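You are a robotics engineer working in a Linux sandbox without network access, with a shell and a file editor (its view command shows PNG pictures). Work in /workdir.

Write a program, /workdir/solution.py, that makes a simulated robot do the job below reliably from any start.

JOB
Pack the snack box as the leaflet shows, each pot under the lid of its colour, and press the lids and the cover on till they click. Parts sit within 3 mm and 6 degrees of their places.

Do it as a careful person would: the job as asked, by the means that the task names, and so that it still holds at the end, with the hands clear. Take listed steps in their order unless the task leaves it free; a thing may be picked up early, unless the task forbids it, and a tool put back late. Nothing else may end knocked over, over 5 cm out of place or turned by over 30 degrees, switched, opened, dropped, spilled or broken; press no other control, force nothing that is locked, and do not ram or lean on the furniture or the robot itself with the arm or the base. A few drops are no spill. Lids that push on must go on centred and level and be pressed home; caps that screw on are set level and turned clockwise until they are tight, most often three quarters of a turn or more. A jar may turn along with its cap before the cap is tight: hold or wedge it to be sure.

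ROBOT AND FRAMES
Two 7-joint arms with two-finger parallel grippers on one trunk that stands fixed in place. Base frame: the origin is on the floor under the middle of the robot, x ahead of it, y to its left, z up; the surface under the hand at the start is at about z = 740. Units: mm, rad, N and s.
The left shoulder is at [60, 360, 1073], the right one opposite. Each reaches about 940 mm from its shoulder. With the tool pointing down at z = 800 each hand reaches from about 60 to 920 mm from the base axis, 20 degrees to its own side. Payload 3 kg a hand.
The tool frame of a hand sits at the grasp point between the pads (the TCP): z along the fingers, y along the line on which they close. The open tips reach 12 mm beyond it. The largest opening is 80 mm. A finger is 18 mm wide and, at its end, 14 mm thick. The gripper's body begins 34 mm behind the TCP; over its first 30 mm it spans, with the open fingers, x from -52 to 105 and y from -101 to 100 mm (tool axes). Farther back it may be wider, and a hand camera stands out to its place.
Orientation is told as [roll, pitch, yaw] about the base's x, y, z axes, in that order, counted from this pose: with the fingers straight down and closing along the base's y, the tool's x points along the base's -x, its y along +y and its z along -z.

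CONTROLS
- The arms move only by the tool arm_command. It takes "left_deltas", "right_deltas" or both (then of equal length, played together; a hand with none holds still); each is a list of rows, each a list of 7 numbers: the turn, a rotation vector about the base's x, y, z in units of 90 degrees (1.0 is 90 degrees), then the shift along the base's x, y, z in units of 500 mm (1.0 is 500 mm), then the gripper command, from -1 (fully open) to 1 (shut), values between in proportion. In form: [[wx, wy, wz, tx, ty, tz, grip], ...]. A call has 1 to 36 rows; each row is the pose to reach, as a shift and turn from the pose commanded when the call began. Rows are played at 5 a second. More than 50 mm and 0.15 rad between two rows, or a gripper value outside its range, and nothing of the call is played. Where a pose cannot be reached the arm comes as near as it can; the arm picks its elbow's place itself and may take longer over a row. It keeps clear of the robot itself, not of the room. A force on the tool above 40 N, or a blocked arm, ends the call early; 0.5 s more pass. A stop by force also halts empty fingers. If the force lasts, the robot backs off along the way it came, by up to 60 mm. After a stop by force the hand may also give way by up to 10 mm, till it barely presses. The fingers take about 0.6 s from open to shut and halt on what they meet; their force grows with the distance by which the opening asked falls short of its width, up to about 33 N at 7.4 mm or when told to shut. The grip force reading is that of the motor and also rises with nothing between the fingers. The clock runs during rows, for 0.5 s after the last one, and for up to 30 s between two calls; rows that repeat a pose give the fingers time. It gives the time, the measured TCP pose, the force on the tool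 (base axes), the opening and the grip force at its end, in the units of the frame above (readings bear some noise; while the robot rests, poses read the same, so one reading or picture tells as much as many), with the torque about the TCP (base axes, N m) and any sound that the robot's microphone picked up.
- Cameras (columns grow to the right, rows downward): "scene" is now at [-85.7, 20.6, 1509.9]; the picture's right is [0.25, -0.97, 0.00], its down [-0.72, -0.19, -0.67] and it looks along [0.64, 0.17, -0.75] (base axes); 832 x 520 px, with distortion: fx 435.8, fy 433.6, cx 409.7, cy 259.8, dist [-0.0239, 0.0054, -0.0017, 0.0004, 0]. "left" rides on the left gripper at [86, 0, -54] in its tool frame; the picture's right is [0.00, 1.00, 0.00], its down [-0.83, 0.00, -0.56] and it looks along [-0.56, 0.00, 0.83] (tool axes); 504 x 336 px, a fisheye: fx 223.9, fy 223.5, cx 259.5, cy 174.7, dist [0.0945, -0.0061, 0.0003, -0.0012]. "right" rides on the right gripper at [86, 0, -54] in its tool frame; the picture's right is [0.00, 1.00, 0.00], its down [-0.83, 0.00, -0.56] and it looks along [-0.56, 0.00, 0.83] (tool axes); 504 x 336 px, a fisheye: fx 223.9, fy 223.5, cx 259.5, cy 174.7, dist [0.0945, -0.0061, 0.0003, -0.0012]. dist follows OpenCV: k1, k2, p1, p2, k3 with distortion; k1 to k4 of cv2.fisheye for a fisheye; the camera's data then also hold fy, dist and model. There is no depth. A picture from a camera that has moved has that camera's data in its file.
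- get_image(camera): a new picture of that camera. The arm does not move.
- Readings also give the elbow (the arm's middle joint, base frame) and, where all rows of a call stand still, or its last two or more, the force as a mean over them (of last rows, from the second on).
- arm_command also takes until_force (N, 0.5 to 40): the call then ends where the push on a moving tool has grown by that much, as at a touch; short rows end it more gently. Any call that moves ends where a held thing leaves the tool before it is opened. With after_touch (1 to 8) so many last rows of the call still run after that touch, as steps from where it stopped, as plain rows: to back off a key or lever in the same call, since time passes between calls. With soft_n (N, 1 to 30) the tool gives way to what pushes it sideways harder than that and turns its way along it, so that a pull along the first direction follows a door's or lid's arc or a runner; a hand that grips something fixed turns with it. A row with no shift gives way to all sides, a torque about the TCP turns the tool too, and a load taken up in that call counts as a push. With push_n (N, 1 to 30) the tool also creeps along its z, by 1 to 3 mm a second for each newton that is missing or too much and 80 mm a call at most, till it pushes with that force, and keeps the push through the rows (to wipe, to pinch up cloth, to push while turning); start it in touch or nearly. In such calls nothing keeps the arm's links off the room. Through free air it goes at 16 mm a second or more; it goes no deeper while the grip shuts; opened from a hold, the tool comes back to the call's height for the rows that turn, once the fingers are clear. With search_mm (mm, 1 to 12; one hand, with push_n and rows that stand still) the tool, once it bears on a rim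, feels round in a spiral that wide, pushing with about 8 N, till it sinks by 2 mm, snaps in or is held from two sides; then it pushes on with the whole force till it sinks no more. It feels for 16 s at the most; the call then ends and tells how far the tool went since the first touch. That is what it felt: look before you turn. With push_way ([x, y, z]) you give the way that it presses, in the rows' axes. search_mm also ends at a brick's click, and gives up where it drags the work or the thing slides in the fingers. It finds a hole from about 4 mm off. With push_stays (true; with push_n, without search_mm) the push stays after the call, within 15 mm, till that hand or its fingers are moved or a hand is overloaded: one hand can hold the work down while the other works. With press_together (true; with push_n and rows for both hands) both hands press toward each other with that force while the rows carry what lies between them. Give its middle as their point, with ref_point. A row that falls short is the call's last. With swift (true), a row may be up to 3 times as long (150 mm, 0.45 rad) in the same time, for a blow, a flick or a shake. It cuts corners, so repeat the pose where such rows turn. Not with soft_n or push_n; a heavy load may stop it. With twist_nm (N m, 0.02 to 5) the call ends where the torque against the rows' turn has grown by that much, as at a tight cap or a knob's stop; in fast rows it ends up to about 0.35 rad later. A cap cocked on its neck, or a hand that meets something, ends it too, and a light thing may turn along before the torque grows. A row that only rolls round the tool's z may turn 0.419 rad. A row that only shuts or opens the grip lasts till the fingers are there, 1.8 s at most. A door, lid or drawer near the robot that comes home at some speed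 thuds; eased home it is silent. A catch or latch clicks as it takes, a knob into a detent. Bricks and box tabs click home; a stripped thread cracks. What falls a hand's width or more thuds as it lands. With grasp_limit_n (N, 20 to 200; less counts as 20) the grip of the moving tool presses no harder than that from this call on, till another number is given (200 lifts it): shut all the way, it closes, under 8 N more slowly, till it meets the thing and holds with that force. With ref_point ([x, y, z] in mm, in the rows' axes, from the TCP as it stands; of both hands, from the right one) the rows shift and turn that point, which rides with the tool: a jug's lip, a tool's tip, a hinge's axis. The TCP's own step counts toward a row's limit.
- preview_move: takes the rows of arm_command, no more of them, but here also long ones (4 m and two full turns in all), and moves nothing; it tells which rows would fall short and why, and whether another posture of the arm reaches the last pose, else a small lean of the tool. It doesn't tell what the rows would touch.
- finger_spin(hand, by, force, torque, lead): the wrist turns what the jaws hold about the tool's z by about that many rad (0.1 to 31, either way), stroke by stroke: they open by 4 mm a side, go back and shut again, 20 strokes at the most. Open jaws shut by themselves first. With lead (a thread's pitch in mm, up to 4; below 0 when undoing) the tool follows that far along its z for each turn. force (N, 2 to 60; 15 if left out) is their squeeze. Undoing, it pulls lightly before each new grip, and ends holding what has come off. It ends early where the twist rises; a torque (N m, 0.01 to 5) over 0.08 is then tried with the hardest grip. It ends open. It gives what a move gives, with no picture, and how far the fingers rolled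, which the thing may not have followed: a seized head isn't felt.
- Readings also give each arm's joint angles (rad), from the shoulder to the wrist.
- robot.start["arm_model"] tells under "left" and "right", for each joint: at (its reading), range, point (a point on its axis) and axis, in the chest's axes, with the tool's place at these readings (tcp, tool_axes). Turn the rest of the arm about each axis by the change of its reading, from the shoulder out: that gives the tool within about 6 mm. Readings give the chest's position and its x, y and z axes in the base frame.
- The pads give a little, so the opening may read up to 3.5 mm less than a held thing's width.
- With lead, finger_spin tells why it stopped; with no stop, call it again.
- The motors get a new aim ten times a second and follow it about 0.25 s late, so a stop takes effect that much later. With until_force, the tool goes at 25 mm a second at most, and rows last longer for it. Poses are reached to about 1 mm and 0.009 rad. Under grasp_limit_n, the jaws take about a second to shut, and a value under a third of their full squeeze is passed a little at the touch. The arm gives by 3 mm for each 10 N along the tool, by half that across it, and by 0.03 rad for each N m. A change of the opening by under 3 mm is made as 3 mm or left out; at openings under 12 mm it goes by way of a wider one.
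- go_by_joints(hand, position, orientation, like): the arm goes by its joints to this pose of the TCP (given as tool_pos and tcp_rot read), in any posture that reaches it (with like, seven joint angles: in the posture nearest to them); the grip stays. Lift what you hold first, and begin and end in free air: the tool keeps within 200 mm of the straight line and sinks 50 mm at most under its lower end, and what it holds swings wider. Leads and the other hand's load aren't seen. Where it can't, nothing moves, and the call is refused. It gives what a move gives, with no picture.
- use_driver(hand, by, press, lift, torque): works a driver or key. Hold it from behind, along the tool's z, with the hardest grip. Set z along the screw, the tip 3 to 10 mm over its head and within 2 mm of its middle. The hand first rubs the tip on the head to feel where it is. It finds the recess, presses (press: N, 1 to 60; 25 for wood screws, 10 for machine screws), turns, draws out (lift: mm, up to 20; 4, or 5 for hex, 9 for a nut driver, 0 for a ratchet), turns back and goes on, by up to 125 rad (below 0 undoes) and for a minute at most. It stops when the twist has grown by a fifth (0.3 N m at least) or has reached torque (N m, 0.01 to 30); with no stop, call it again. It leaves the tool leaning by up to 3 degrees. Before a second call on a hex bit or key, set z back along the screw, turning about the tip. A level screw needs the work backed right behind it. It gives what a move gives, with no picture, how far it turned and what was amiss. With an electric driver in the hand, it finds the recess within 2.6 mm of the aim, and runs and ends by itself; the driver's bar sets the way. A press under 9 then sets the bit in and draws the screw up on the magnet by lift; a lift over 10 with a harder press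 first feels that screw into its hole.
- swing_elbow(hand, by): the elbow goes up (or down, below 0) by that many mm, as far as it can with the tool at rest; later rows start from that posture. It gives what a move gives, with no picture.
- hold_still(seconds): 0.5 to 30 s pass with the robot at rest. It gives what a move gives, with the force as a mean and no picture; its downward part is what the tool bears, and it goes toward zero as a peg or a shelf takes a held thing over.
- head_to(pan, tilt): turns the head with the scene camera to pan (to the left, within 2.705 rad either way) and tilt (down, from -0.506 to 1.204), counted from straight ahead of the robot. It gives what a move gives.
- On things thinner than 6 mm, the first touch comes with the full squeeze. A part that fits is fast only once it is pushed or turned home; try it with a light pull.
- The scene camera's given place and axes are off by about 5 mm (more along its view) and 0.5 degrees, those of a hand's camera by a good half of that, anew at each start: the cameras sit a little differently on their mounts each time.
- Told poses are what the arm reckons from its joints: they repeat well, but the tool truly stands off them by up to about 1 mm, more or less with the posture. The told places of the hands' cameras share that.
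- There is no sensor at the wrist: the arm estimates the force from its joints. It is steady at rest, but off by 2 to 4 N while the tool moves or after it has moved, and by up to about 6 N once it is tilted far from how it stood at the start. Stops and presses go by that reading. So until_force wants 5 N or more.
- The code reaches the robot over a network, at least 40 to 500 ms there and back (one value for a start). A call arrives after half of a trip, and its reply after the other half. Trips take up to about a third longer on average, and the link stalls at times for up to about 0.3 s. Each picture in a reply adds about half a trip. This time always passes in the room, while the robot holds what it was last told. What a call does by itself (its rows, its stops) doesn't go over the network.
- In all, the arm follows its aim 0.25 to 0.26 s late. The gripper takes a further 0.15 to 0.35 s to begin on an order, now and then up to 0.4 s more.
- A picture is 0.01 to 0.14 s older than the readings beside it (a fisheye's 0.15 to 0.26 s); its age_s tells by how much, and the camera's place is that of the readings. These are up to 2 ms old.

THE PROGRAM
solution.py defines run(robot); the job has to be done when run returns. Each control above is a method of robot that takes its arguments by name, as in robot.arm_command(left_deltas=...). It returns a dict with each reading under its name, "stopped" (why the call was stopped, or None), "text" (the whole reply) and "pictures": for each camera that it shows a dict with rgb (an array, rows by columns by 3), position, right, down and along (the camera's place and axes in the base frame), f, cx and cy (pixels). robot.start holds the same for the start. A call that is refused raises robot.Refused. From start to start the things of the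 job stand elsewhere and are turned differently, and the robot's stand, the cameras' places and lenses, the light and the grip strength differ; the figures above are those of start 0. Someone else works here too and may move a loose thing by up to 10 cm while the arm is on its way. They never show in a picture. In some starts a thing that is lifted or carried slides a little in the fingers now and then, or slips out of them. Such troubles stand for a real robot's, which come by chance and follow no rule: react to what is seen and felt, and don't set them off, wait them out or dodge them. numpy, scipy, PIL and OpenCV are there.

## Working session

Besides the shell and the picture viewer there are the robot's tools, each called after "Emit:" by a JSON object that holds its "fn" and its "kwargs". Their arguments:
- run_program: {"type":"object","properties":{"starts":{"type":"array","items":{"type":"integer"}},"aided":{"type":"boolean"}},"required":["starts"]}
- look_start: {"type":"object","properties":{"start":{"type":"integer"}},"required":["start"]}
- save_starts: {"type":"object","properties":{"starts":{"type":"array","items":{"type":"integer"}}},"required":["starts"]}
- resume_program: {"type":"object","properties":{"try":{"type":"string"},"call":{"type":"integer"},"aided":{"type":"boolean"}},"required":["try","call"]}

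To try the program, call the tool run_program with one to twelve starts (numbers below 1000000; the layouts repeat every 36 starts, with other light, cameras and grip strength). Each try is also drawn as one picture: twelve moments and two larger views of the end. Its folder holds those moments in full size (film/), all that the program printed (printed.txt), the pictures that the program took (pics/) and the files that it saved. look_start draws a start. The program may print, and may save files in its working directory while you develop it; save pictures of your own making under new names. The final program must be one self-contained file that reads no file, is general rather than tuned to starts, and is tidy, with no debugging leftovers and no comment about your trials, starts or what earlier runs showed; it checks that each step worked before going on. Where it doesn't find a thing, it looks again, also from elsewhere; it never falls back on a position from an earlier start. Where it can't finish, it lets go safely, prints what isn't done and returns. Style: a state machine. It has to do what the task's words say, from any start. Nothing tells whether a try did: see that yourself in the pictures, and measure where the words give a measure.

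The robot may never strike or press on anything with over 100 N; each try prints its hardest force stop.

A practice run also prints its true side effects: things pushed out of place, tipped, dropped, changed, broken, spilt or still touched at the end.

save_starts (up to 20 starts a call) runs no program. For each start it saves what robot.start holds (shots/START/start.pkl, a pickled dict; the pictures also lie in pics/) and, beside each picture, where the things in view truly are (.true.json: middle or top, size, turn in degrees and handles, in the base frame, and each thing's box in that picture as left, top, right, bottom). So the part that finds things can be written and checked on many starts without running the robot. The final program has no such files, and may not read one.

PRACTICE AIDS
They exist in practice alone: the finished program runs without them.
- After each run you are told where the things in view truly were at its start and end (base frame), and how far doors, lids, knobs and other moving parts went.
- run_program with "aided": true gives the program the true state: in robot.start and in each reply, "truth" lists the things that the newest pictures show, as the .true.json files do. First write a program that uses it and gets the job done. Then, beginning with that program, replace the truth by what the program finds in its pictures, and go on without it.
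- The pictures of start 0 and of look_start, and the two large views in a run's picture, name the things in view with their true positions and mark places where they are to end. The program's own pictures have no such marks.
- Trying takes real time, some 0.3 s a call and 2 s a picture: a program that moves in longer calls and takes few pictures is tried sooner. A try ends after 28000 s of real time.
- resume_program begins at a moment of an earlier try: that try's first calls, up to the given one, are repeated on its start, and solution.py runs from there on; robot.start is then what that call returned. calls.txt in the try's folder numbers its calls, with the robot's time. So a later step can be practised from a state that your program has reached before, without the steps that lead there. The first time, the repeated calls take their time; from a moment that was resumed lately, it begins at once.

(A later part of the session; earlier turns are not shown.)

```bash
cd /workdir && cat src/e_arm.py src/f_plan.py
```

```text
# ---------------------------------------------------------------- the arms

TIP = Solid(block(span(9), (0, 14), (-1, 12)))
SHANK = Solid(np.vstack([block(span(9), (0, 14), (-5, -1)), block(span(10), (8, 24), (-21, -20)),
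                         block(span(10), (8, 30), (-35, -34))]))
PALM = Solid(block(span(21), span(102), (-105, -34)))
HOUSINGS = [Solid(block((-53, -20), span(18), (-79, -41))), Solid(block((20, 112), span(14), (-100, -58))),
            Solid(block((74, 112), span(14), (-81, -46))), Solid(lathe((50, -105), (50, -250)))]
FINGER_SKIN = np.vstack([skin(TIP, 4.5), skin(SHANK, 6)])
BODY_SKIN = np.vstack([skin(PALM, 17)] + [skin(solid, 12) for solid in HOUSINGS[:3]] + [skin(HOUSINGS[3], 35)])
DOWN = pose(turn=PI * Y)


def finger_poses(opening):
    return [spin @ pose(opening / 2 * Y) for spin in spins(2)]


def hand_skin(opening):
    return np.vstack([BODY_SKIN] + [apply(at, FINGER_SKIN) for at in finger_poses(opening)])


def hand_solids(at, opening):
    return ([(solid, at @ finger) for finger in finger_poses(opening) for solid in (TIP, SHANK)]
            + [(solid, at) for solid in [PALM] + HOUSINGS])


def backed(tool, distance):
    return tool @ pose(-distance * Z)


class Dropped(Exception):
    """What the hand held has left it."""


class Reach:
    """What one arm can reach. The twist is the turn of its last joint from the middle of its range."""

    def __init__(self, side):
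        self.side = side
        self.sign = 1 if side == "left" else -1
        self.shoulder = np.array([60, 360 * self.sign, 1073])
        self.park = pose((400, 520 * self.sign, 1000)) @ DOWN

    def outward(self, place, axis):
        way = place - 207 * axis - self.shoulder
        return unit(way - dot(way, axis)[..., None] * axis)

    def neutral(self, place, axis):
        way = self.outward(place, axis)
        return unit(way + self.sign * np.cross(axis, way))

    def twist(self, at):
        x, axis = at[..., :3, 0], at[..., :3, 2]
        zero = self.neutral(at[..., :3, 3], axis)
        return np.arctan2(dot(x, np.cross(axis, zero)), -dot(x, zero))

    def posed(self, place, axis, twist):
        x = -turned(-axis * twist) @ self.neutral(place, axis)
        return frame(place, np.cross(axis, x), axis)

    def slack(self, at):
        """How far the arm is from being stretched out; negative where the pose is out of reach."""
        place, axis = at[..., :3, 3], at[..., :3, 2]
        stretch = norm(place - 207 * axis - 88 * self.outward(place, axis) - self.shoulder)
        return np.where((np.abs(self.twist(at)) < 2.68) & (stretch > 230), 715 - stretch, -99)

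    def strain(self, at):
        """The cost of a pose to this arm."""
        slack = self.slack(at)
        return np.where(slack > 0, cramp(slack, 30) + 0.2 * self.twist(at) ** 2 - slack / 200 + 2, np.inf)

    def path(self, start, goal, step):
        """Poses up to `step` apart on a straight line, turning the way that the wrist allows."""
        swing = np.cross(start[:3, 2], goal[:3, 2])
        swing = unit(swing) * np.arctan2(norm(swing), start[:3, 2] @ goal[:3, 2])
        twists = self.twist(start), self.twist(goal)
        count = int(norm(goal[:3, 3] - start[:3, 3]) / step) + 1
        while True:
            poses = [self.posed((1 - s) * start[:3, 3] + s * goal[:3, 3], turned(s * swing) @ start[:3, 2],
                                (1 - s) * twists[0] + s * twists[1]) for s in np.linspace(0, 1, count + 1)]
            turn = max(norm(turn_of(inverse(a) @ b)) for a, b in zip(poses, poses[1:]))
            if turn < 0.13 or count > 120:
                return poses[1:]
            count = int(count * turn / 0.125) + 1

    def course(self, start, stops, step):
        poses = [start]
        for stop in stops:
            poses += self.path(poses[-1], stop, step)
        return poses[1:]


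def cramp(gap, wanted):
    """The cost of having less room than wanted."""
    return 6 * np.maximum(0, 1 - gap / wanted) ** 2


class Arm(Reach):
    """One arm with its gripper and camera. Both arms share the newest readings."""

    def __init__(self, robot, side, readings):
        super().__init__(side)
        self.robot, self.readings = robot, readings
        self.opening = 80.0
        self.load = 0.0             # the width of what it holds
        self.clicked = False
        self.eye = inverse(self.at) @ camera_pose(robot.start["pictures"][side])
        self.mount, self.doubt, self.gains = np.eye(4), (3, 0.006), None

    @property
    def at(self):
        at = pose(self.readings[self.side + "_tool_pos"])
        at[:3, :3] = Rotation.from_euler("xyz", self.readings[self.side + "_tcp_rot"]).as_matrix() * (-1, 1, -1)
        return at

    @property
    def width(self):
        return self.readings[self.side + "_grip_width"]

    @property
    def force(self):
        return np.array(self.readings[self.side + "_contact_force"])

    def rows(self, base, poses):
        rows = [[*turn_of(at @ inverse(base)) / (PI / 2), *(at - base)[:3, 3] / 500, 1 - self.opening / 40]
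                for at in poses]
        return {self.side + "_deltas": np.array(rows).tolist()}

    def play(self, poses, **options):
        """Goes through the poses, counted from where the tool stands. True if nothing stopped it."""
        base = self.at
        while poses:
            count = len(list(itertools.takewhile(lambda at: norm(turn_of(at @ inverse(base))) < 2.8, poses[:36])))
            reply = self.robot.arm_command(**self.rows(base, poses[:count]), **options)
            self.readings.update(reply)
            self.clicked |= "snap" in str(reply.get("heard"))
            if self.load and (self.width < self.load / 2 or "left the tool" in str(reply["stopped"])):
                self.load = 0.0
                raise Dropped
            if reply["stopped"]:
                return False
            base, poses = poses[count - 1], poses[count:]
        return True

    def move(self, *stops, step=35, feel=None):
        """Goes by the stops and comes to rest; with `feel` it ends at a touch of so many newtons."""
        poses = self.course(self.at, stops, step)
        return self.play(poses + poses[-1:] * 2, **({"until_force": feel} if feel else {}))

    def reaches(self, *stops):
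        """Whether the robot itself finds that the arm gets by these stops."""
        poses = self.course(self.at, stops, 200)
        rows = self.rows(self.at, poses[::-len(poses) // 30][::-1])
        return not self.robot.preview_move(**rows).get(self.side + " hand would fall short")

    def shift(self, by, step=10, feel=None):
        return self.move(pose(by) @ self.at, step=step, feel=feel)

    def settle(self, goal):
        """Goes a short way to the goal and makes up for what it misses. True if it is there."""
        for _ in range(4):
            miss = inverse(goal) @ self.at
            if norm(miss[:3, 3]) < 0.3 and norm(turn_of(miss)) < 0.004:
                break
            if not self.move(goal, step=10):
                return False
        return norm((goal - self.at)[:3, 3]) < 2.5

    def open(self, opening):
        """Sets the fingers; 0 shuts them."""
        self.opening, self.load = float(np.clip(opening, 0, 80)), 0.0
        for _ in range(3):
            before = self.width
            self.play([self.at] * 4)
            if abs(self.width - before) < 0.5 or abs(self.width - self.opening) < 1:
                break

    def look(self):
        picture = self.robot.get_image(camera=self.side)["pictures"][self.side]
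        tool = camera_pose(picture) @ inverse(self.eye)
        view = View(picture, self.mount, self.doubt, self.gains, hand_solids(tool, self.width - 2)[:5])
        view.tool, self.gains = tool, view.gains
        return view

    def facing(self, target, distance, yaw):
        """The upright tool pose at which the camera has the target that far off, in the middle of its picture."""
        tool = pose(turn=yaw * Z) @ DOWN
        return pose(target - apply(tool @ self.eye, distance * Z)) @ tool


# ---------------------------------------------------------------- planning

PITCHES = (0, 0.26, -0.26, 0.52, -0.52, 0.72, -0.72)
Aim = Enum("Aim", "PACK STAGE PASS DRAG")       # to its seat, to a better spot, to the other hand, nearer


@dataclass(eq=False)
class Grasp:
    tool: np.ndarray        # the tool in the part's frame as the fingers come down
    held: np.ndarray        # and once they have shut and drawn the part into line
    width: float
    openings: tuple         # roomiest first
    cost: float
    plain: bool             # good for setting the part into the box

    def twin(self, twin):
        return Grasp(twin @ self.tool, twin @ self.held, self.width, self.openings, self.cost, self.plain)


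@dataclass(eq=False)
class Pick:
    arm: Reach
    grasp: Grasp
    opening: float
    aim: Aim
    cost: float


def grasps_of(part):
    """The ways to grip a part, leaving out those that its twins give."""
    kind, result = part.kind, []
    for rest in kind.rests:
        upright = rest is kind.rests[0]
        back = inverse(resting(part.shape, rest.turn, 0))
        slants = [(0, 0)]
        if kind is DIVIDER and upright:
            slants += [(0, side * roll) for side in (1, -1) for roll in (0.07, 0.14, 0.2, 0.26)]
        elif kind in (ICE, CUTLERY):
            slants += [(side * skew, 0) for side in (1, -1) for skew in (0.45, 0.8)]
        for (rank, along), pitch, flip, (skew, roll) in itertools.product(
                enumerate(rest.alongs), PITCHES, spins(2), slants):
            if skew and abs(pitch) < 0.5 or roll and pitch:
                continue
            turn = flip @ pose(turn=(PI + pitch) * Y) @ pose(-3.5 * Z)
            height = max(rest.pads - 4 * (pitch != 0 and rest.pads > 30) + 10 * abs(roll),
                         (1 if rest.pads < 5 else 2) - apply(turn, TIP.points)[:, 2].min())
            pads = back @ pose((along, 0, height))
            need = rest.width / np.cos(skew) + 18 * abs(np.tan(skew)) + 20 * abs(roll)
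            result.append(Grasp(pads @ pose(turn=skew * Z + roll * X) @ turn, pads @ turn, rest.width,
                                tuple(min(need + spare, 80) for spare in (22, 14, 8, 5)),
                                0.5 * rank + 4 * abs(pitch) + 10 * abs(skew) + 40 * abs(roll),
                                upright and not skew and (not pitch or kind is DIVIDER)))
    return result


class World:
    """The things as far as they are known, and the geometry of handling them."""

    def __init__(self, arms):
        self.arms = arms
        self.box = Thing("box", box_shape())
        self.leaflet = Thing("leaflet", leaflet_shape())
        self.drainer = Thing("drainer", drainer_shape())
        self.parts = packing_list()
        self.things = [self.box, self.leaflet, self.drainer] + self.parts
        self.grasps = {part: grasps_of(part) for part in self.parts}

    def other(self, arm):
        return next(other for other in self.arms if other is not arm)

    def known(self, but=None):
        return [thing for thing in self.things if thing is not but and thing.at is not None]

    def solids(self, but=None):
        return [pair for thing in self.known(but) for pair in thing.solids()]

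    def move_box(self, at):
        for part in self.parts:
            if part.packed:
                part.at = at @ inverse(self.box.at) @ part.at
        self.box.at = at

    def seat(self, part):
        """Where the part has to go: its place in the box, shifted with the part that it fits onto."""
        seat, base = self.box.at @ part.seat, part.base
        if base is None or not base.packed or part.clicked:
            return seat
        return pose(level(apply(base.at, base.shape.top) - apply(self.box.at @ base.seat, base.shape.top))) @ seat

    def misfit(self, part):
        """How far the part is off its place, as a share of the 3 mm and 6 degrees allowed."""
        off = inverse(self.box.at @ part.seat) @ part.at
        angle = lean(off[:3, 2]) if part.kind.round else min(norm(turn_of(off @ twin)) for twin in part.kind.twins)
        return max(norm(apply(off, part.shape.middle) - part.shape.middle) / 3, angle / np.radians(6))

    # ---- room

    def gap(self, points, but=None):
        """The least distance, up to 30 mm, from the points to any thing but one."""
        least, low, high = 30.0, points.min(0) - 30, points.max(0) + 30
        for thing in self.known(but):
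            corners = apply(thing.at, thing.shape.corners)
            if (corners.max(0) > low).all() and (corners.min(0) < high).all():
                near = ((points < corners.max(0) + 30) & (points > corners.min(0) - 30)).all(1)
                least = solid_gap(points[near], thing.solids(), least)
        return least

    def room(self, tool, opening, but=None):
        """The hand's least distance from things on its way straight down to that pose."""
        points = apply(tool, hand_skin(opening))
        if points[:, 2].min() < TABLE + 0.5:
            return -9
        least = self.gap(points, but)
        return least if least < -2 else min(least, self.gap(np.vstack([points + up * Z for up in (9, 20, 36, 60)]), but))

    def route(self, arm, start, goal, points):
        """Stops that take the points (in the tool's frame) up, over all things and down to the goal."""
        best = -np.inf, None
        for inward, height in itertools.product((0, 90, 180), range(780, 1041, 20)):
            ends = [raised(at, max(0, height - at[2, 3])) for at in (start, goal)]
            vias = [pose(inward * unit(level(arm.shoulder - at[:3, 3]))) @ at for at in ends
                    if inward and arm.slack(at) < 200]
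            poses = arm.course(ends[0], vias + ends[1:], 30)
            least = min(min(self.gap(swept), swept[:, 2].min() - TABLE) for swept in (apply(at, points) for at in poses))
            if least > best[0] + 2 and min(map(arm.slack, ends)) > -5:
                best = least, ends[:1] + vias + ends[1:]
            if best[0] >= 18:
                break
        return (best[1] or []) + [goal]

    # ---- grasps

    def seating(self, part, arm, held):
        """The cost and the twin with which the arm, holding the part so, sets it in best."""
        twins = np.array(part.kind.twins)
        tools = self.seat(part) @ twins @ held
        costs = np.where(lean(-tools[:, :3, 2]) < 0.8, arm.strain(tools) + cramp(arm.slack(tools), 25), np.inf)
        best = np.inf, None
        for index in np.argsort(costs):
            if costs[index] >= best[0]:
                break
            room = self.room(tools[index], part.kind.release - 3, part)
            if room > -1.8 and costs[index] + cramp(room, 4) < best[0]:
                best = costs[index] + cramp(room, 4), twins[index]
        return best

    def options(self, part, at, plain):
        """The grasps of the part at that pose that an arm reaches, cheapest first: (cost, arm, grasp, twin)."""
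        grasps = [grasp for grasp in self.grasps[part] if grasp.plain or not plain]
        tools = at @ np.array(part.kind.twins) @ np.array([grasp.tool for grasp in grasps])[:, None]
        tilt = np.abs(tools[..., 2, 1])
        own = np.where((tools[..., 2, 2] < -0.68) & (tilt < 0.35), [[grasp.cost] for grasp in grasps] + 8 * tilt, np.inf)
        costs = np.array([own + arm.strain(tools) for arm in self.arms])
        for side, index, twin in zip(*np.unravel_index(np.argsort(costs, axis=None), costs.shape)):
            if np.isinf(costs[side, index, twin]):
                return
            yield costs[side, index, twin], self.arms[side], grasps[index], part.kind.twins[twin]

    def opening_for(self, part, grasp):
        """The cost of the room round that grasp, and the opening that gives most of it."""
        best, least = (np.inf, None), -1.8 if self.misfit(part) < 4 else 1
        for opening in grasp.openings:
            room = self.room(part.at @ grasp.tool, opening)
            if room > least and cramp(room, 7) < best[0]:
                best = cramp(room, 7), opening
            if room >= (opening - grasp.openings[-1]) / 2 + 2 or room < -8:
                break
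        return best

    def direct_pick(self, part):
        """The best grasp with which one arm takes the part from where it is to its seat."""
        best, least, seatings = None, np.inf, {}
        for cost, arm, grasp, twin in self.options(part, part.at, True):
            if cost > least - 1:
                break
            if (arm, grasp) not in seatings:
                seatings[arm, grasp] = self.seating(part, arm, grasp.held)[0]
            if cost + seatings[arm, grasp] < least - 0.5:
                extra, opening = self.opening_for(part, grasp.twin(twin))
                if cost + extra + seatings[arm, grasp] < least:
                    least = cost + extra + seatings[arm, grasp]
                    best = Pick(arm, grasp.twin(twin), opening, Aim.PACK, cost + extra)
        return best

    def pick(self, part):
        """The best grasp of the part: one that packs it, else one that brings it nearer to that."""
        best = self.direct_pick(part)
        for cost, arm, grasp, twin in self.options(part, part.at, False):
            upright = max(-(other @ grasp.held)[2, 2] for other in part.kind.twins) > 0.7
            aim, cost = (Aim.STAGE, cost + 8) if upright and part.kind is not DIVIDER else (Aim.PASS, cost + 25)
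            if best and cost > best.cost + (17 if aim is Aim.PASS else 0):
                break
            if best is None or cost < best.cost:
                extra, opening = self.opening_for(part, grasp.twin(twin))
                if cost + extra < (best.cost if best else np.inf) and (
                        aim is Aim.STAGE or self.partner(part, self.other(arm), grasp.held, grasp.width)):
                    best = Pick(arm, grasp.twin(twin), opening, aim, cost + extra)
        return best or self.drag_pick(part)

    def drag_pick(self, part):
        """For a flat part beyond any grasp: the shut fingertips bear on it at a slant."""
        if part.kind not in (LID, CUTLERY):
            return None
        arm = min(self.arms, key=lambda arm: norm(arm.shoulder - part.middle))
        outward = heading(part.middle - arm.shoulder)
        spot = (part.middle - 8 * bearing(outward) if part.kind.round else apply(part.at, (-8, 0, 0)))
        spot[2] = apply(part.at, part.shape.corners)[:, 2].max()
        best = None
        for aside, slant, twist in itertools.product((0, 0.3, -0.3, 0.6, -0.6), (0.45, 0.6, 0.75), np.arange(-2.6, 2.7, 0.2)):
            tool = arm.posed(spot, np.sin(slant) * bearing(outward + aside) - np.cos(slant) * Z, twist)
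            tips = apply(tool, np.vstack([apply(at, TIP.points) for at in finger_poses(0)]))
            lowest = tips[tips[:, 2] < tips[:, 2].min() + 1].mean(0)
            tool = pose(spot - lowest) @ tool
            cost = arm.strain(tool)
            if cost < (best.cost if best else np.inf):
                room = self.room(tool, 0, part)
                if room > 3 and cost + cramp(room, 8) < (best.cost if best else np.inf):
                    touch = inverse(part.at) @ tool
                    best = Pick(arm, Grasp(touch, touch, 0, (0,), 0, False), 0, Aim.DRAG, cost + cramp(room, 8))
        return best

    def drag_way(self, part, arm, tool):
        """The freest way along the table toward the arm."""
        points = np.vstack([apply(part.at, part.shape.skin), apply(tool, hand_skin(0))])
        ways = [(length * bearing(heading(arm.shoulder - part.middle) + aside), length * np.cos(aside))
                for length in (100, 70, 40) for aside in (0, 0.3, -0.3, 0.6, -0.6, 0.9, -0.9)]
        return max(ways, key=lambda way: way[1] + 20 * min(
            8, *(self.gap(points + share * way[0], part) for share in (0.25, 0.5, 0.75, 1))))[0]

    def staging(self, part, arm, held):
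        """The nearest free pose at which the arm can set the part down so that it is easy to pack."""
        spots = grid((400, 721), (-420, 561), 35)
        twin = max(part.kind.twins, key=lambda twin: -(twin @ held)[2, 2])
        upright = resting(part.shape, pose()) @ twin
        best, before = (np.inf, None), part.at
        for spot in spots[np.argsort(norm(spots - level(arm.at[:3, 3])))]:
            for spin in spins(8):
                part.at = pose(spot) @ spin @ upright
                tool = part.at @ held
                if arm.strain(tool) > 3 or self.gap(apply(part.at, part.shape.skin), part) < 25:
                    continue
                if self.room(tool, 70, part) > 10:
                    pick = self.direct_pick(part)
                    if pick and pick.cost < best[0]:
                        best = pick.cost, part.at
            if best[0] < 4:
                break
        part.at = before
        return best[1]

    def partner(self, part, taker, held, width):
        """A plain grasp with which the taker gets the part from the hand that holds it so."""
        giver, best = hand_solids(held, width + 14), (np.inf, None)
        for grasp in self.grasps[part]:
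            if not grasp.plain or grasp.cost > best[0] or not np.allclose(grasp.tool, grasp.held):
                continue
            if part.kind is DIVIDER and self.seating(part, taker, grasp.held)[1] is None:
                continue
            for twin in part.kind.twins:
                way = np.vstack([apply(backed(twin @ grasp.held, back), hand_skin(grasp.openings[1])) for back in (0, 25)])
                gap = solid_gap(way, giver)
                if gap > 4 and grasp.cost + cramp(gap, 20) < best[0]:
                    best = grasp.cost + cramp(gap, 20), grasp.twin(twin)
        return best[1]

    def meetings(self, giver, held, taken):
        """Poses of the part in mid-air at which both hands reach it, the easiest first."""
        taker = self.other(giver)
        across = unit((backed(taken, 150) - backed(held, 150))[:3, 3])
        middle = (held + taken)[:3, 3] / 2
        aligned = inverse(frame(middle, across, unit(np.cross(across, (0.3, 0.5, 0.8)))))
        found = []
        for yaw, roll, x in itertools.product((0, 0.4, -0.4), np.arange(0, 2 * PI, PI / 12), (480, 560)):
            at = pose((x, 0, 960), yaw * Z) @ pose(turn=roll * Y) @ pose(turn=(giver.sign + 1) * PI / 2 * Z) @ aligned
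            cost = sum(arm.strain(at @ tool) + lean(-(at @ tool)[:3, 2]) ** 4 / 2
                       for arm, tool in ((giver, held), (taker, taken)))
            if cost < 20:
                found.append((cost, at))
        return [at for _, at in sorted(found, key=lambda entry: entry[0])]
```

```bash
cd /workdir && cat src/g_find.py src/h_job.py
```

```text
class Finder:
    """Keeps the poses in the world up to date from pictures."""

    def __init__(self, world):
        self.world = world

    def peers(self, thing):
        return [other for other in self.world.known(thing) if other.shape.colour == thing.shape.colour]

    def fit(self, thing, guess, views, doubt=FLAT, reaches=WIDE, screens=(), **options):
        if thing.kind and thing.kind.round and abs(guess[2, 2]) > 0.9:
            doubt = (*doubt[:5], 1e-3)
        peers = [(solid, peer.at) for peer in self.peers(thing) for solid in peer.shape.solids]
        return fit(thing.shape, guess, views, self.world.solids(thing) + list(screens), peers, doubt, reaches, **options)

    def refit(self, thing, views, doubt=FLAT, reaches=WIDE, screens=()):
        """Measures a thing anew. False if it isn't where it was."""
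        result = self.fit(thing, thing.at, views, doubt, reaches, screens)
        if result.good:
            thing.at = result.at
        return result.good

    def anchor(self, views, screens=()):
        """Measures the box and pins the cameras to it, so that what else they show is measured from the box."""
        box = self.world.box
        views[0].doubt = np.full(6, 1e-5)
        result = self.fit(box, box.at, views, ANCHOR, WIDE, screens)
        if result.good:
            self.world.move_box(result.at)
            for view, camera in zip(views, result.cameras):
                view.at, view.doubt = camera, views[0].doubt
        return result.good

    def in_hand(self, part, held, view):
        """The tool's pose in the part's frame, after the part may have slid or turned in the fingers."""
        guess, axes = view.tool @ inverse(held), view.tool[:3, :3]
        sagged = self.fit(part, guess, [view], (0.01, 0.01, 4, 1e-4, 1e-4, 1e-4))
        swung = self.fit(part, sagged.at, [view], (4, 0.5, 4, 1e-3, 0.2, 1e-3), (24,) + WIDE, axes=axes)
        best = swung if swung.support > sagged.support + 0.15 else sagged
        return inverse(best.at) @ view.tool if best.good else held

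    def score(self, thing, result, views):
        marks = apply(result.at, thing.shape.marks)
        return result.support * agreement(marks, views, thing.shape.colour).mean() ** 0.5 * (result.count >= 20)

    def locate(self, thing, views, near=None):
        """Searches the views for a thing, all over the table or near a place."""
        world, shape, kind = self.world, thing.shape, thing.kind
        rivals = self.peers(thing) + [other for other in world.known(thing) if other is world.leaflet
                                      or other.kind is COVER and shape.colour == "white"]
        views = [view.without(rivals) for view in views]
        spots = grid((280, 1080), (-600, 760), 9 if kind else 15)
        if near is not None:
            spots = spots[norm(spots - level(near)) < 220]
        turns = [pose()] if not thing.tumbled else [rest.turn for rest in kind.rests]
        turns = [spin @ turn for turn in turns for spin in spins(1 if kind and kind.round and abs(turn[2, 2]) > 0.9 else 36)]
        table = TABLE + 4 * (kind is DIVIDER and not thing.tumbled)
        best = 0.0, None
        for floors, doubt in [([table], FLAT)] + [(TABLE + np.array([4, 18, 32, 48]), FREE)] * thing.tumbled:
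            starts = [resting(shape, turn, floor) for turn in turns for floor in floors]
            for guess in guesses(shape, starts, spots, views, 10 if thing.tumbled else 5):
                close = closest(views, apply(guess, shape.middle))
                result = self.fit(thing, guess, close, doubt)
                score = self.score(thing, result, close) - 0.1 * (doubt is FREE)
                if score > best[0] and apply(result.at, shape.corners)[:, 2].min() > TABLE - 3:
                    best = score, result.at
            if best[0] > 0.65:
                break
        thing.at = best[1] if best[0] > 0.45 else None
        return thing.at is not None

    def locate_box(self, views):
        """Finds the box; if it was known, it is taken to be the same way round."""
        box, before = self.world.box, self.world.box.at
        found = self.locate(box, views)
        if before is not None:
            at, box.at = box.at, before
            if found:
                self.world.move_box(max((at @ spin for spin in spins(2)), key=lambda way: way[:3, 0] @ before[:3, 0]))
        return found

    def locate_white(self, views):
        """White tells little on a bright table, but that divider stands beside the yellow one in the drainer."""
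        world, (white, yellow) = self.world, self.world.parts[:2]
        best = 0.35, None, None
        for side in (1, -1) if yellow.at is not None else ():
            world.drainer.at = yellow.at @ pose((0, 21.75 * side, -4))
            guess = yellow.at @ pose(43.5 * side * Y)
            close = closest(views, apply(guess, white.shape.middle))
            result = self.fit(white, guess, close, (2, 2, 0.3, 0.002, 0.002, 0.02), NARROW)
            if self.score(white, result, close) > best[0]:
                best = self.score(white, result, close), result.at, world.drainer.at
        _, white.at, world.drainer.at = best

    def search(self, part, views, near):
        """Finds a lost part, upright or any other way up."""
        white, yellow = self.world.parts[:2]
        if part is white and not white.tumbled and self.locate(yellow, views, near):
            self.locate_white(views)
        if part.at is None and not self.locate(part, views, near) and not part.tumbled:
            part.tumbled = True
            part.tumbled = self.locate(part, views, near)

    def locate_all(self, views):
        """Large things first, so that they hide their own colour from the search for small ones."""
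        for kind in (POT, COVER, ICE, LID, CUTLERY, DIVIDER):
            for part in self.world.parts[1:]:
                if part.kind is kind and part.at is None:
                    self.locate(part, views)
        if self.world.parts[0].at is None:
            self.locate_white(views)


# ---------------------------------------------------------------- the job

State = Enum("State", "SURVEY NEXT FIND PLAN APPROACH GRASP DRAG STAGE HANDOVER NUDGE "
                      "CARRY INSERT PRESS CHECK INSPECT RECOVER FINISH")
POSTS = {"left": [(430, 480), (720, 480), (720, 170), (430, 170)],
         "right": [(430, -340), (720, -340), (720, -60), (430, -60)]}
RETRIES = [(0, 0), (0, 0), (0.9, 0), (-0.9, 0), (0, 0.8), (0, -0.8), (1.7, 0), (-1.7, 0),
           (0.9, 0.8), (-0.9, -0.8), (0.9, -0.8), (-0.9, 0.8), (0, 1.5), (0, -1.5)]
MOST_TRIES = 12


class Blocked(Exception):
    """The arm met something where the way seemed free."""


class Stuck(Exception):
    """The job can't be finished."""


class Job:
    """The state machine: each state is the method of its name and returns the next state."""

    def __init__(self, robot):
        self.robot = robot
        readings = dict(robot.start)
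        self.arms = [Arm(robot, side, readings) for side in POSTS]
        self.world = World(self.arms)
        self.finder = Finder(self.world)
        self.arm = self.arms[0]     # the arm at work; the other one is parked
        self.part = self.world.parts[0]
        self.pick = None
        self.held = None            # the tool's pose in the frame of the part that it holds
        self.hint = None            # where a lost part was last
        self.inspector = None       # the arm that has looked over the full box
        self.mishaps = 0

    def run(self):
        state = State.SURVEY
        while state is not State.FINISH:
            try:
                state = getattr(self, state.name.lower())()
            except (Dropped, Blocked, self.robot.Refused):
                self.mishaps += 1
                state = State.RECOVER if self.mishaps < MOST_TRIES else State.FINISH
            except Stuck as reason:
                print("Giving up:", reason)
                state = State.FINISH
        self.finish()

    # ---- moving and looking

    def travel(self, goal):
        arm = self.arm
        points = hand_skin(max(arm.width, arm.opening))
        if arm.load:
            points = np.vstack([points, apply(inverse(self.held), self.part.shape.skin)])
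        if not arm.move(*self.world.route(arm, arm.at, goal, points), step=22 if arm.load else 40):
            raise Blocked

    def use(self, arm):
        if arm is not self.arm:
            self.travel(self.arm.park)
            self.arm = arm

    def lower(self, goal, step=2.5):
        """Goes down to the goal, or till it touches. Gives how far above the goal it is then."""
        self.arm.move(goal, step=step, feel=7)
        return (self.arm.at - goal)[2, 3]

    def let_go(self, opening):
        self.arm.open(opening)
        self.arm.shift(40 * Z)

    def look_round(self, target, distance, yaws):
        """Pictures of the target from several sides, as far as the arm gets there."""
        arm, views = self.arm, []
        outward = heading(target - arm.shoulder)
        for yaw in sorted(yaws, reverse=bool(arm.twist(arm.at) > 0)):
            for back, up in itertools.product((0, 40, 80, 130, 200, 300), (0, 50)):
                at = pose(up * Z - back * bearing(outward)) @ arm.facing(target, distance, outward + yaw)
                if arm.slack(at) > 10 and self.world.gap(apply(at, hand_skin(80))) > 20:
                    self.travel(at)
                    views.append(arm.look())
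                    break
        return views

    def sweep(self, yaw=0.0):
        """Pictures of this arm's side of the table."""
        views = []
        for x, y in POSTS[self.arm.side]:
            self.travel(pose((x, y, 950), yaw * Z) @ DOWN)
            views.append(self.arm.look())
        return views

    def head_views(self):
        views = []
        for pan in (-0.3, 0.5, 0.1):
            self.robot.head_to(pan=pan, tilt=0.8)
            views.append(View(self.robot.get_image(camera="scene")["pictures"]["scene"], np.eye(4), (5, 0.009)))
        return views

    def calibrate(self):
        """Finds from pictures of the box how this arm's camera truly sits on its mount."""
        arm, box = self.arm, self.world.box
        views = (self.look_round(box.middle, 260, (-1.5, 0, 1.5))
                 + self.look_round(box.middle, 185, (-1.5, -0.5, 1.5)))
        for view in views:
            view.doubt = np.repeat((0.4, 0.002), 3)
        result = self.finder.fit(box, box.at, views, reaches=(24,) + WIDE + (2,), calibrate=True)
        if result.good:
            box.at = result.at
            arm.mount, arm.doubt = arm.mount @ result.mount, (0.4, 0.002)
            for view, camera in zip(views, result.cameras):
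                view.at = camera
        return views if result.good else []

    def lose(self):
        """The part isn't where it was thought to be."""
        self.hint, self.part.at, self.part.packed = self.part.middle, None, False
        return State.FIND

    def find_box(self):
        box = self.world.box
        if not self.finder.locate_box(self.look_round(box.middle, 300, (-1.2, 0, 1.2)) + self.head_views()):
            raise Stuck("the box can't be found")

    # ---- the states

    def survey(self):
        """Finds the leaflet and the box, calibrates both hand cameras and looks over the whole table."""
        world = self.world
        views = [View(picture, np.eye(4), (5, 0.009)) for picture in self.robot.start["pictures"].values()]
        for arm in self.arms:
            arm.move(arm.park, step=45)
        for more in (list, self.head_views, self.sweep):
            views += more()
            if world.leaflet.at is None:
                world.leaflet.at = find_leaflet(views)
            if self.finder.locate_box(views) and world.leaflet.at is not None:
                break
        if world.box.at is None:
            raise Stuck("the box can't be found")
        views = []
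        for arm in self.arms[::-1]:
            self.use(arm)
            seen = self.calibrate()
            if not seen:
                self.find_box()
                seen = self.calibrate()
            views += seen + self.sweep()
        world.box.at = max((world.box.at @ spin for spin in spins(2)), key=lambda at: bay_contrast(at, views))
        if world.leaflet.at is not None:
            self.finder.refit(world.leaflet, views, (10, 10, 0.3, 0.002, 0.002, 0.05), NARROW)
        self.finder.locate_all(views)
        if any(part.at is None for part in world.parts):
            for arm in self.arms:
                self.use(arm)
                views += self.sweep(-0.9 * arm.sign)
            self.finder.locate_all(views)
        return State.NEXT

    def next(self):
        """Takes up the first part on the leaflet that isn't packed."""
        self.part = next((part for part in self.world.parts if not part.packed), None)
        self.hint = None
        if self.part is None:
            return State.FINISH
        return State.FIND if self.part.at is None else State.PLAN

    def find(self):
        """Looks for the part round where it was, then all over the table, and for any way that it may lie."""
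        part, views = self.part, []
        for yaw in (None, 0, -0.9):
            if yaw is not None:
                for arm in (self.arm, self.world.other(self.arm)):
                    self.use(arm)
                    views += self.sweep(yaw * arm.sign)
            elif self.hint is not None:
                views += self.look_round(self.hint, 270, (-1.3, 0, 1.3))
            self.finder.search(part, views, self.hint if yaw is None else None)
            if part.at is not None and part.tumbled:
                near = part.middle
                self.use(min(self.arms, key=lambda arm: norm(arm.shoulder - near) - 100 * (arm is self.arm)))
                self.finder.locate(part, self.look_round(near, 190, (-1.4, 0, 1.4)), near)
            if part.at is not None:
                return State.PLAN
        raise Stuck(f"the {part.name} can't be found")

    def plan(self):
        """Chooses the arm and the grasp."""
        part = self.part
        part.tries += 1
        self.pick = self.world.pick(part) if part.tries <= MOST_TRIES else None
        if self.pick is None:
            raise Stuck(f"the {part.name} can't be put in its place")
        self.use(self.pick.arm)
        if part.kind is COVER and self.pick.aim is Aim.PACK and self.inspector is not self.arm:
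            return State.INSPECT
        return State.APPROACH

    def approach(self):
        """Goes over the part and makes sure that it is still there."""
        arm, part = self.arm, self.part
        arm.opening = self.pick.opening
        planned = part.at @ self.pick.grasp.tool
        self.travel(raised(planned, 60))
        if not self.finder.refit(part, [arm.look()]):
            return self.lose()
        if norm((part.at @ self.pick.grasp.tool - planned)[:3, 3]) > 5:
            return State.PLAN
        return State.DRAG if self.pick.aim is Aim.DRAG else State.GRASP

    def grasp(self):
        """Brings the fingers round the part, looks once more, shuts them and checks the width."""
        arm, part, grasp = self.arm, self.part, self.pick.grasp
        goal = part.at @ grasp.tool
        arm.move(raised(goal, 50))
        if self.lower(goal, 5) > 2 and self.lower(goal) > 2 or not self.finder.refit(part, [arm.look()], reaches=NARROW):
            arm.shift(60 * Z)
            return self.lose()
        goal = part.at @ grasp.tool
        arm.settle(goal)
        self.held = grasp.held @ pose((inverse(goal) @ arm.at)[:3, 3] * (1, 0, 1))
        arm.open(0)
        if not grasp.width - min(5, grasp.width / 2) < arm.width < grasp.width + 3:
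            self.let_go(self.pick.opening)
            return self.lose()
        arm.load = arm.width
        if part.kind is not COVER:
            self.inspector = None
        if part.clicked:
            return State.NUDGE
        part.at = None
        arm.shift(20 * Z, step=6)
        return {Aim.PACK: State.CARRY, Aim.STAGE: State.STAGE, Aim.PASS: State.HANDOVER}[self.pick.aim]

    def drag(self):
        """Draws a flat part nearer under the fingertips."""
        arm, part = self.arm, self.part
        goal = part.at @ self.pick.grasp.tool
        way = self.world.drag_way(part, arm, goal)
        arm.move(raised(goal, 15))
        if abs(self.lower(raised(goal, -8), 2) - 8) < 4:
            arm.move(raised(arm.at, -1.5), pose(way - 1.5 * Z) @ arm.at, step=8)
            part.at = pose(way) @ part.at
        arm.shift(50 * Z)
        return self.lose()

    def stage(self):
        """Sets the part down upright where it is easy to pack."""
        arm, part = self.arm, self.part
        at = self.world.staging(part, arm, self.held)
        if at is None:
            raise Stuck(f"there is no room for the {part.name}")
        self.travel(raised(at @ self.held, 25))
        self.lower(raised(at @ self.held, -8))
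        self.let_go(arm.load + 18)
        part.at, part.tumbled = at, False
        return State.PLAN

    def handover(self):
        """The other hand takes the part in mid-air, with a grasp that is good for packing."""
        world, part, giver = self.world, self.part, self.arm
        taker = world.other(giver)
        grasp = world.partner(part, taker, self.held, giver.load)
        for at in world.meetings(giver, self.held, grasp.held)[:20] if grasp else ():
            if giver.reaches(at @ self.held) and taker.reaches(backed(at @ grasp.held, 90), at @ grasp.held):
                break
        else:
            raise Stuck(f"the {part.name} can't be turned upright")
        self.travel(pose((*at[:2, 3], 960), heading(at[:3, 3] - giver.shoulder) * Z) @ DOWN)
        taker.opening = grasp.openings[1]
        if not (giver.move(at @ self.held, step=25) and taker.move(backed(at @ grasp.held, 90), backed(at @ grasp.held, 40))):
            raise Blocked
        part.at = giver.at @ inverse(self.held)
        self.finder.refit(part, [taker.look()], (3, 3, 3, 0.05, 0.05, 0.05), screens=hand_solids(giver.at, giver.width))
        goal, part.at = part.at @ grasp.held, None
        taker.move(backed(goal, 30))
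        taker.move(goal, step=4, feel=8)
        taker.open(0)
        if abs(taker.width - grasp.width) > min(5, grasp.width / 2):
            taker.open(80)
            taker.move(backed(goal, 90), taker.park)
            raise Blocked
        giver.open(giver.load + 14)
        taker.load, self.held, self.arm = taker.width, grasp.held, taker
        giver.move(backed(giver.at, 90), giver.park)
        taker.move(pose((*at[:2, 3], 960), heading(at[:3, 3] - taker.shoulder) * Z) @ DOWN, step=25)
        return State.CARRY if part.kind is DIVIDER else State.STAGE

    def nudge(self):
        """Shifts a closed pot to the middle of its cell."""
        arm, part = self.arm, self.part
        goal = self.world.seat(part) @ pose(turn=heading((inverse(self.world.seat(part)) @ part.at)[:3, 0]) * Z) @ self.held
        arm.shift(3 * Z)
        arm.settle(raised(goal, 3))
        self.lower(raised(goal, -5))
        self.let_go(part.kind.release)
        part.at = self.world.seat(part)
        return State.CHECK

    def carry(self):
        """Takes the part over its seat."""
        part = self.part
        twin = self.world.seating(part, self.arm, self.held)[1]
        if twin is None:
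            return State.HANDOVER if part.kind is DIVIDER else State.STAGE
        self.held = twin @ self.held
        self.travel(raised(self.world.seat(part) @ self.held, part.kind.hover))
        return State.INSERT

    def insert(self):
        """Aims by a picture of the part over the box and lowers it; where it catches, lifts it and aims anew."""
        world, arm, part, kind = self.world, self.arm, self.part, self.part.kind
        arm.clicked = False
        for offset in RETRIES if kind is DIVIDER else RETRIES[:3]:
            view = arm.look()
            self.held = self.finder.in_hand(part, self.held, view)
            load = [(solid, view.tool @ inverse(self.held)) for solid in part.shape.bulk]
            if kind is not COVER and not self.finder.anchor([view], load):
                self.find_box()
                return State.RECOVER
            if part.base:
                self.finder.refit(part.base, [view], (1, 1, 0.1, 0.01, 0.01, 0.01), NARROW, load)
            goal = world.seat(part) @ pose((*offset, 0)) @ self.held
            arm.settle(raised(goal, kind.entry + 8))
            if self.lower(raised(goal, -7)) < 7 + 9 or kind.entry < 10:
                self.let_go(kind.release)
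                part.at, part.tumbled = world.seat(part), False
                return State.PRESS if kind.clicks else State.CHECK
            arm.shift((raised(goal, kind.hover) - arm.at)[2, 3] * Z)
        if kind is DIVIDER:
            raise Stuck(f"the {part.name} doesn't go in")
        self.inspector = None
        return State.STAGE

    def press(self):
        """Presses on the middle with the shut fingertips, step by step till it clicks."""
        arm, part = self.arm, self.part
        if not arm.clicked:
            goal = pose(apply(part.at, part.shape.top) + 12 * Z - arm.at[:3, 3]) @ arm.at
            inward = unit(level(arm.shoulder - goal[:3, 3]))
            arm.open(0)
            arm.settle(raised(goal, 10))
            self.lower(raised(goal, -5), 2)
            start, pushed = arm.force[2], np.zeros(3)
            for _ in range(12):
                depth = 2.5 if arm.force[2] - start < 30 else 6
                step = depth * (0.25 * inward - Z) + 0.5 * level((goal - arm.at)[:3, 3])
                if arm.clicked or not arm.shift(step):
                    break
                pushed += step
            arm.move(pose(-pushed) @ arm.at, pose(40 * Z - pushed) @ arm.at, step=6)
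        part.clicked = arm.clicked
        return State.CHECK

    def check(self):
        """Measures the part in the box from two sides."""
        world, arm, part = self.world, self.arm, self.part
        views = []
        for turn in (0, -1.3 * np.sign(arm.twist(arm.at))):
            place = level(arm.at[:3, 3]) + (apply(part.at, part.shape.top)[2] + 60) * Z
            self.travel(arm.posed(place, -Z, arm.twist(arm.at) + turn))
            views.append(arm.look())
        if not self.finder.anchor(views):
            self.find_box()
        if not self.finder.refit(part, views, SEATED):
            part.tumbled = True
            return self.lose()
        part.packed = self.sits(part) and part.clicked == part.kind.clicks
        if part.kind is LID and part.clicked:
            part.base.at = raised(part.at, -37)
        return State.NEXT

    def sits(self, part):
        """Whether the part is well within its limits; after several tries, whether it is within them."""
        return self.world.misfit(part) < (0.67 if part.tries < 4 else 1)

    def inspect(self):
        """Before the cover hides them: measures the box and checks that no loose part has shifted."""
        world = self.world
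        views = self.look_round(world.box.middle + 20 * Z, 190, (-1.4, 0, 1.4))
        if not self.finder.anchor(views):
            self.find_box()
            return State.NEXT
        for part in world.parts:
            if part.kind in (CUTLERY, LID):
                part.packed = self.finder.refit(part, views, SEATED) and self.sits(part)
        self.inspector = self.arm
        return State.NEXT

    def recover(self):
        """After a drop or a bump: rises, and goes on with what is in the hand or looks for it."""
        arm, part = self.arm, self.part
        where = arm.at[:3, 3]
        arm.shift(50 * Z)
        if arm.load:
            return {Aim.PACK: State.CARRY, Aim.STAGE: State.STAGE, Aim.PASS: State.HANDOVER}[self.pick.aim]
        if self.pick is None:
            return State.SURVEY
        arm.open(80)
        if part.at is not None:
            return self.lose()
        self.hint, part.tumbled = level(where) + (TABLE + 15) * Z, True
        return State.FIND

    def finish(self):
        """Sets down what is in the hand, takes the hands clear and tells what isn't done."""
        arm = self.arm
        try:
            if arm.load:
                at = self.world.staging(self.part, arm, self.held)
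                if at is not None:
                    self.travel(raised(at @ self.held, 25))
                self.lower(pose(level(arm.at[:3, 3]) + TABLE * Z - arm.at[:3, 3]) @ arm.at)
                self.let_go(arm.load + 12)
            self.travel(arm.park)
        except (Dropped, Blocked, self.robot.Refused):
            print("The hand couldn't be parked.")
        left = [part.name for part in self.world.parts if not part.packed]
        print("Not done: " + ", ".join(left) if left else "The box is packed and closed.")


def run(robot):
    Job(robot).run()
```

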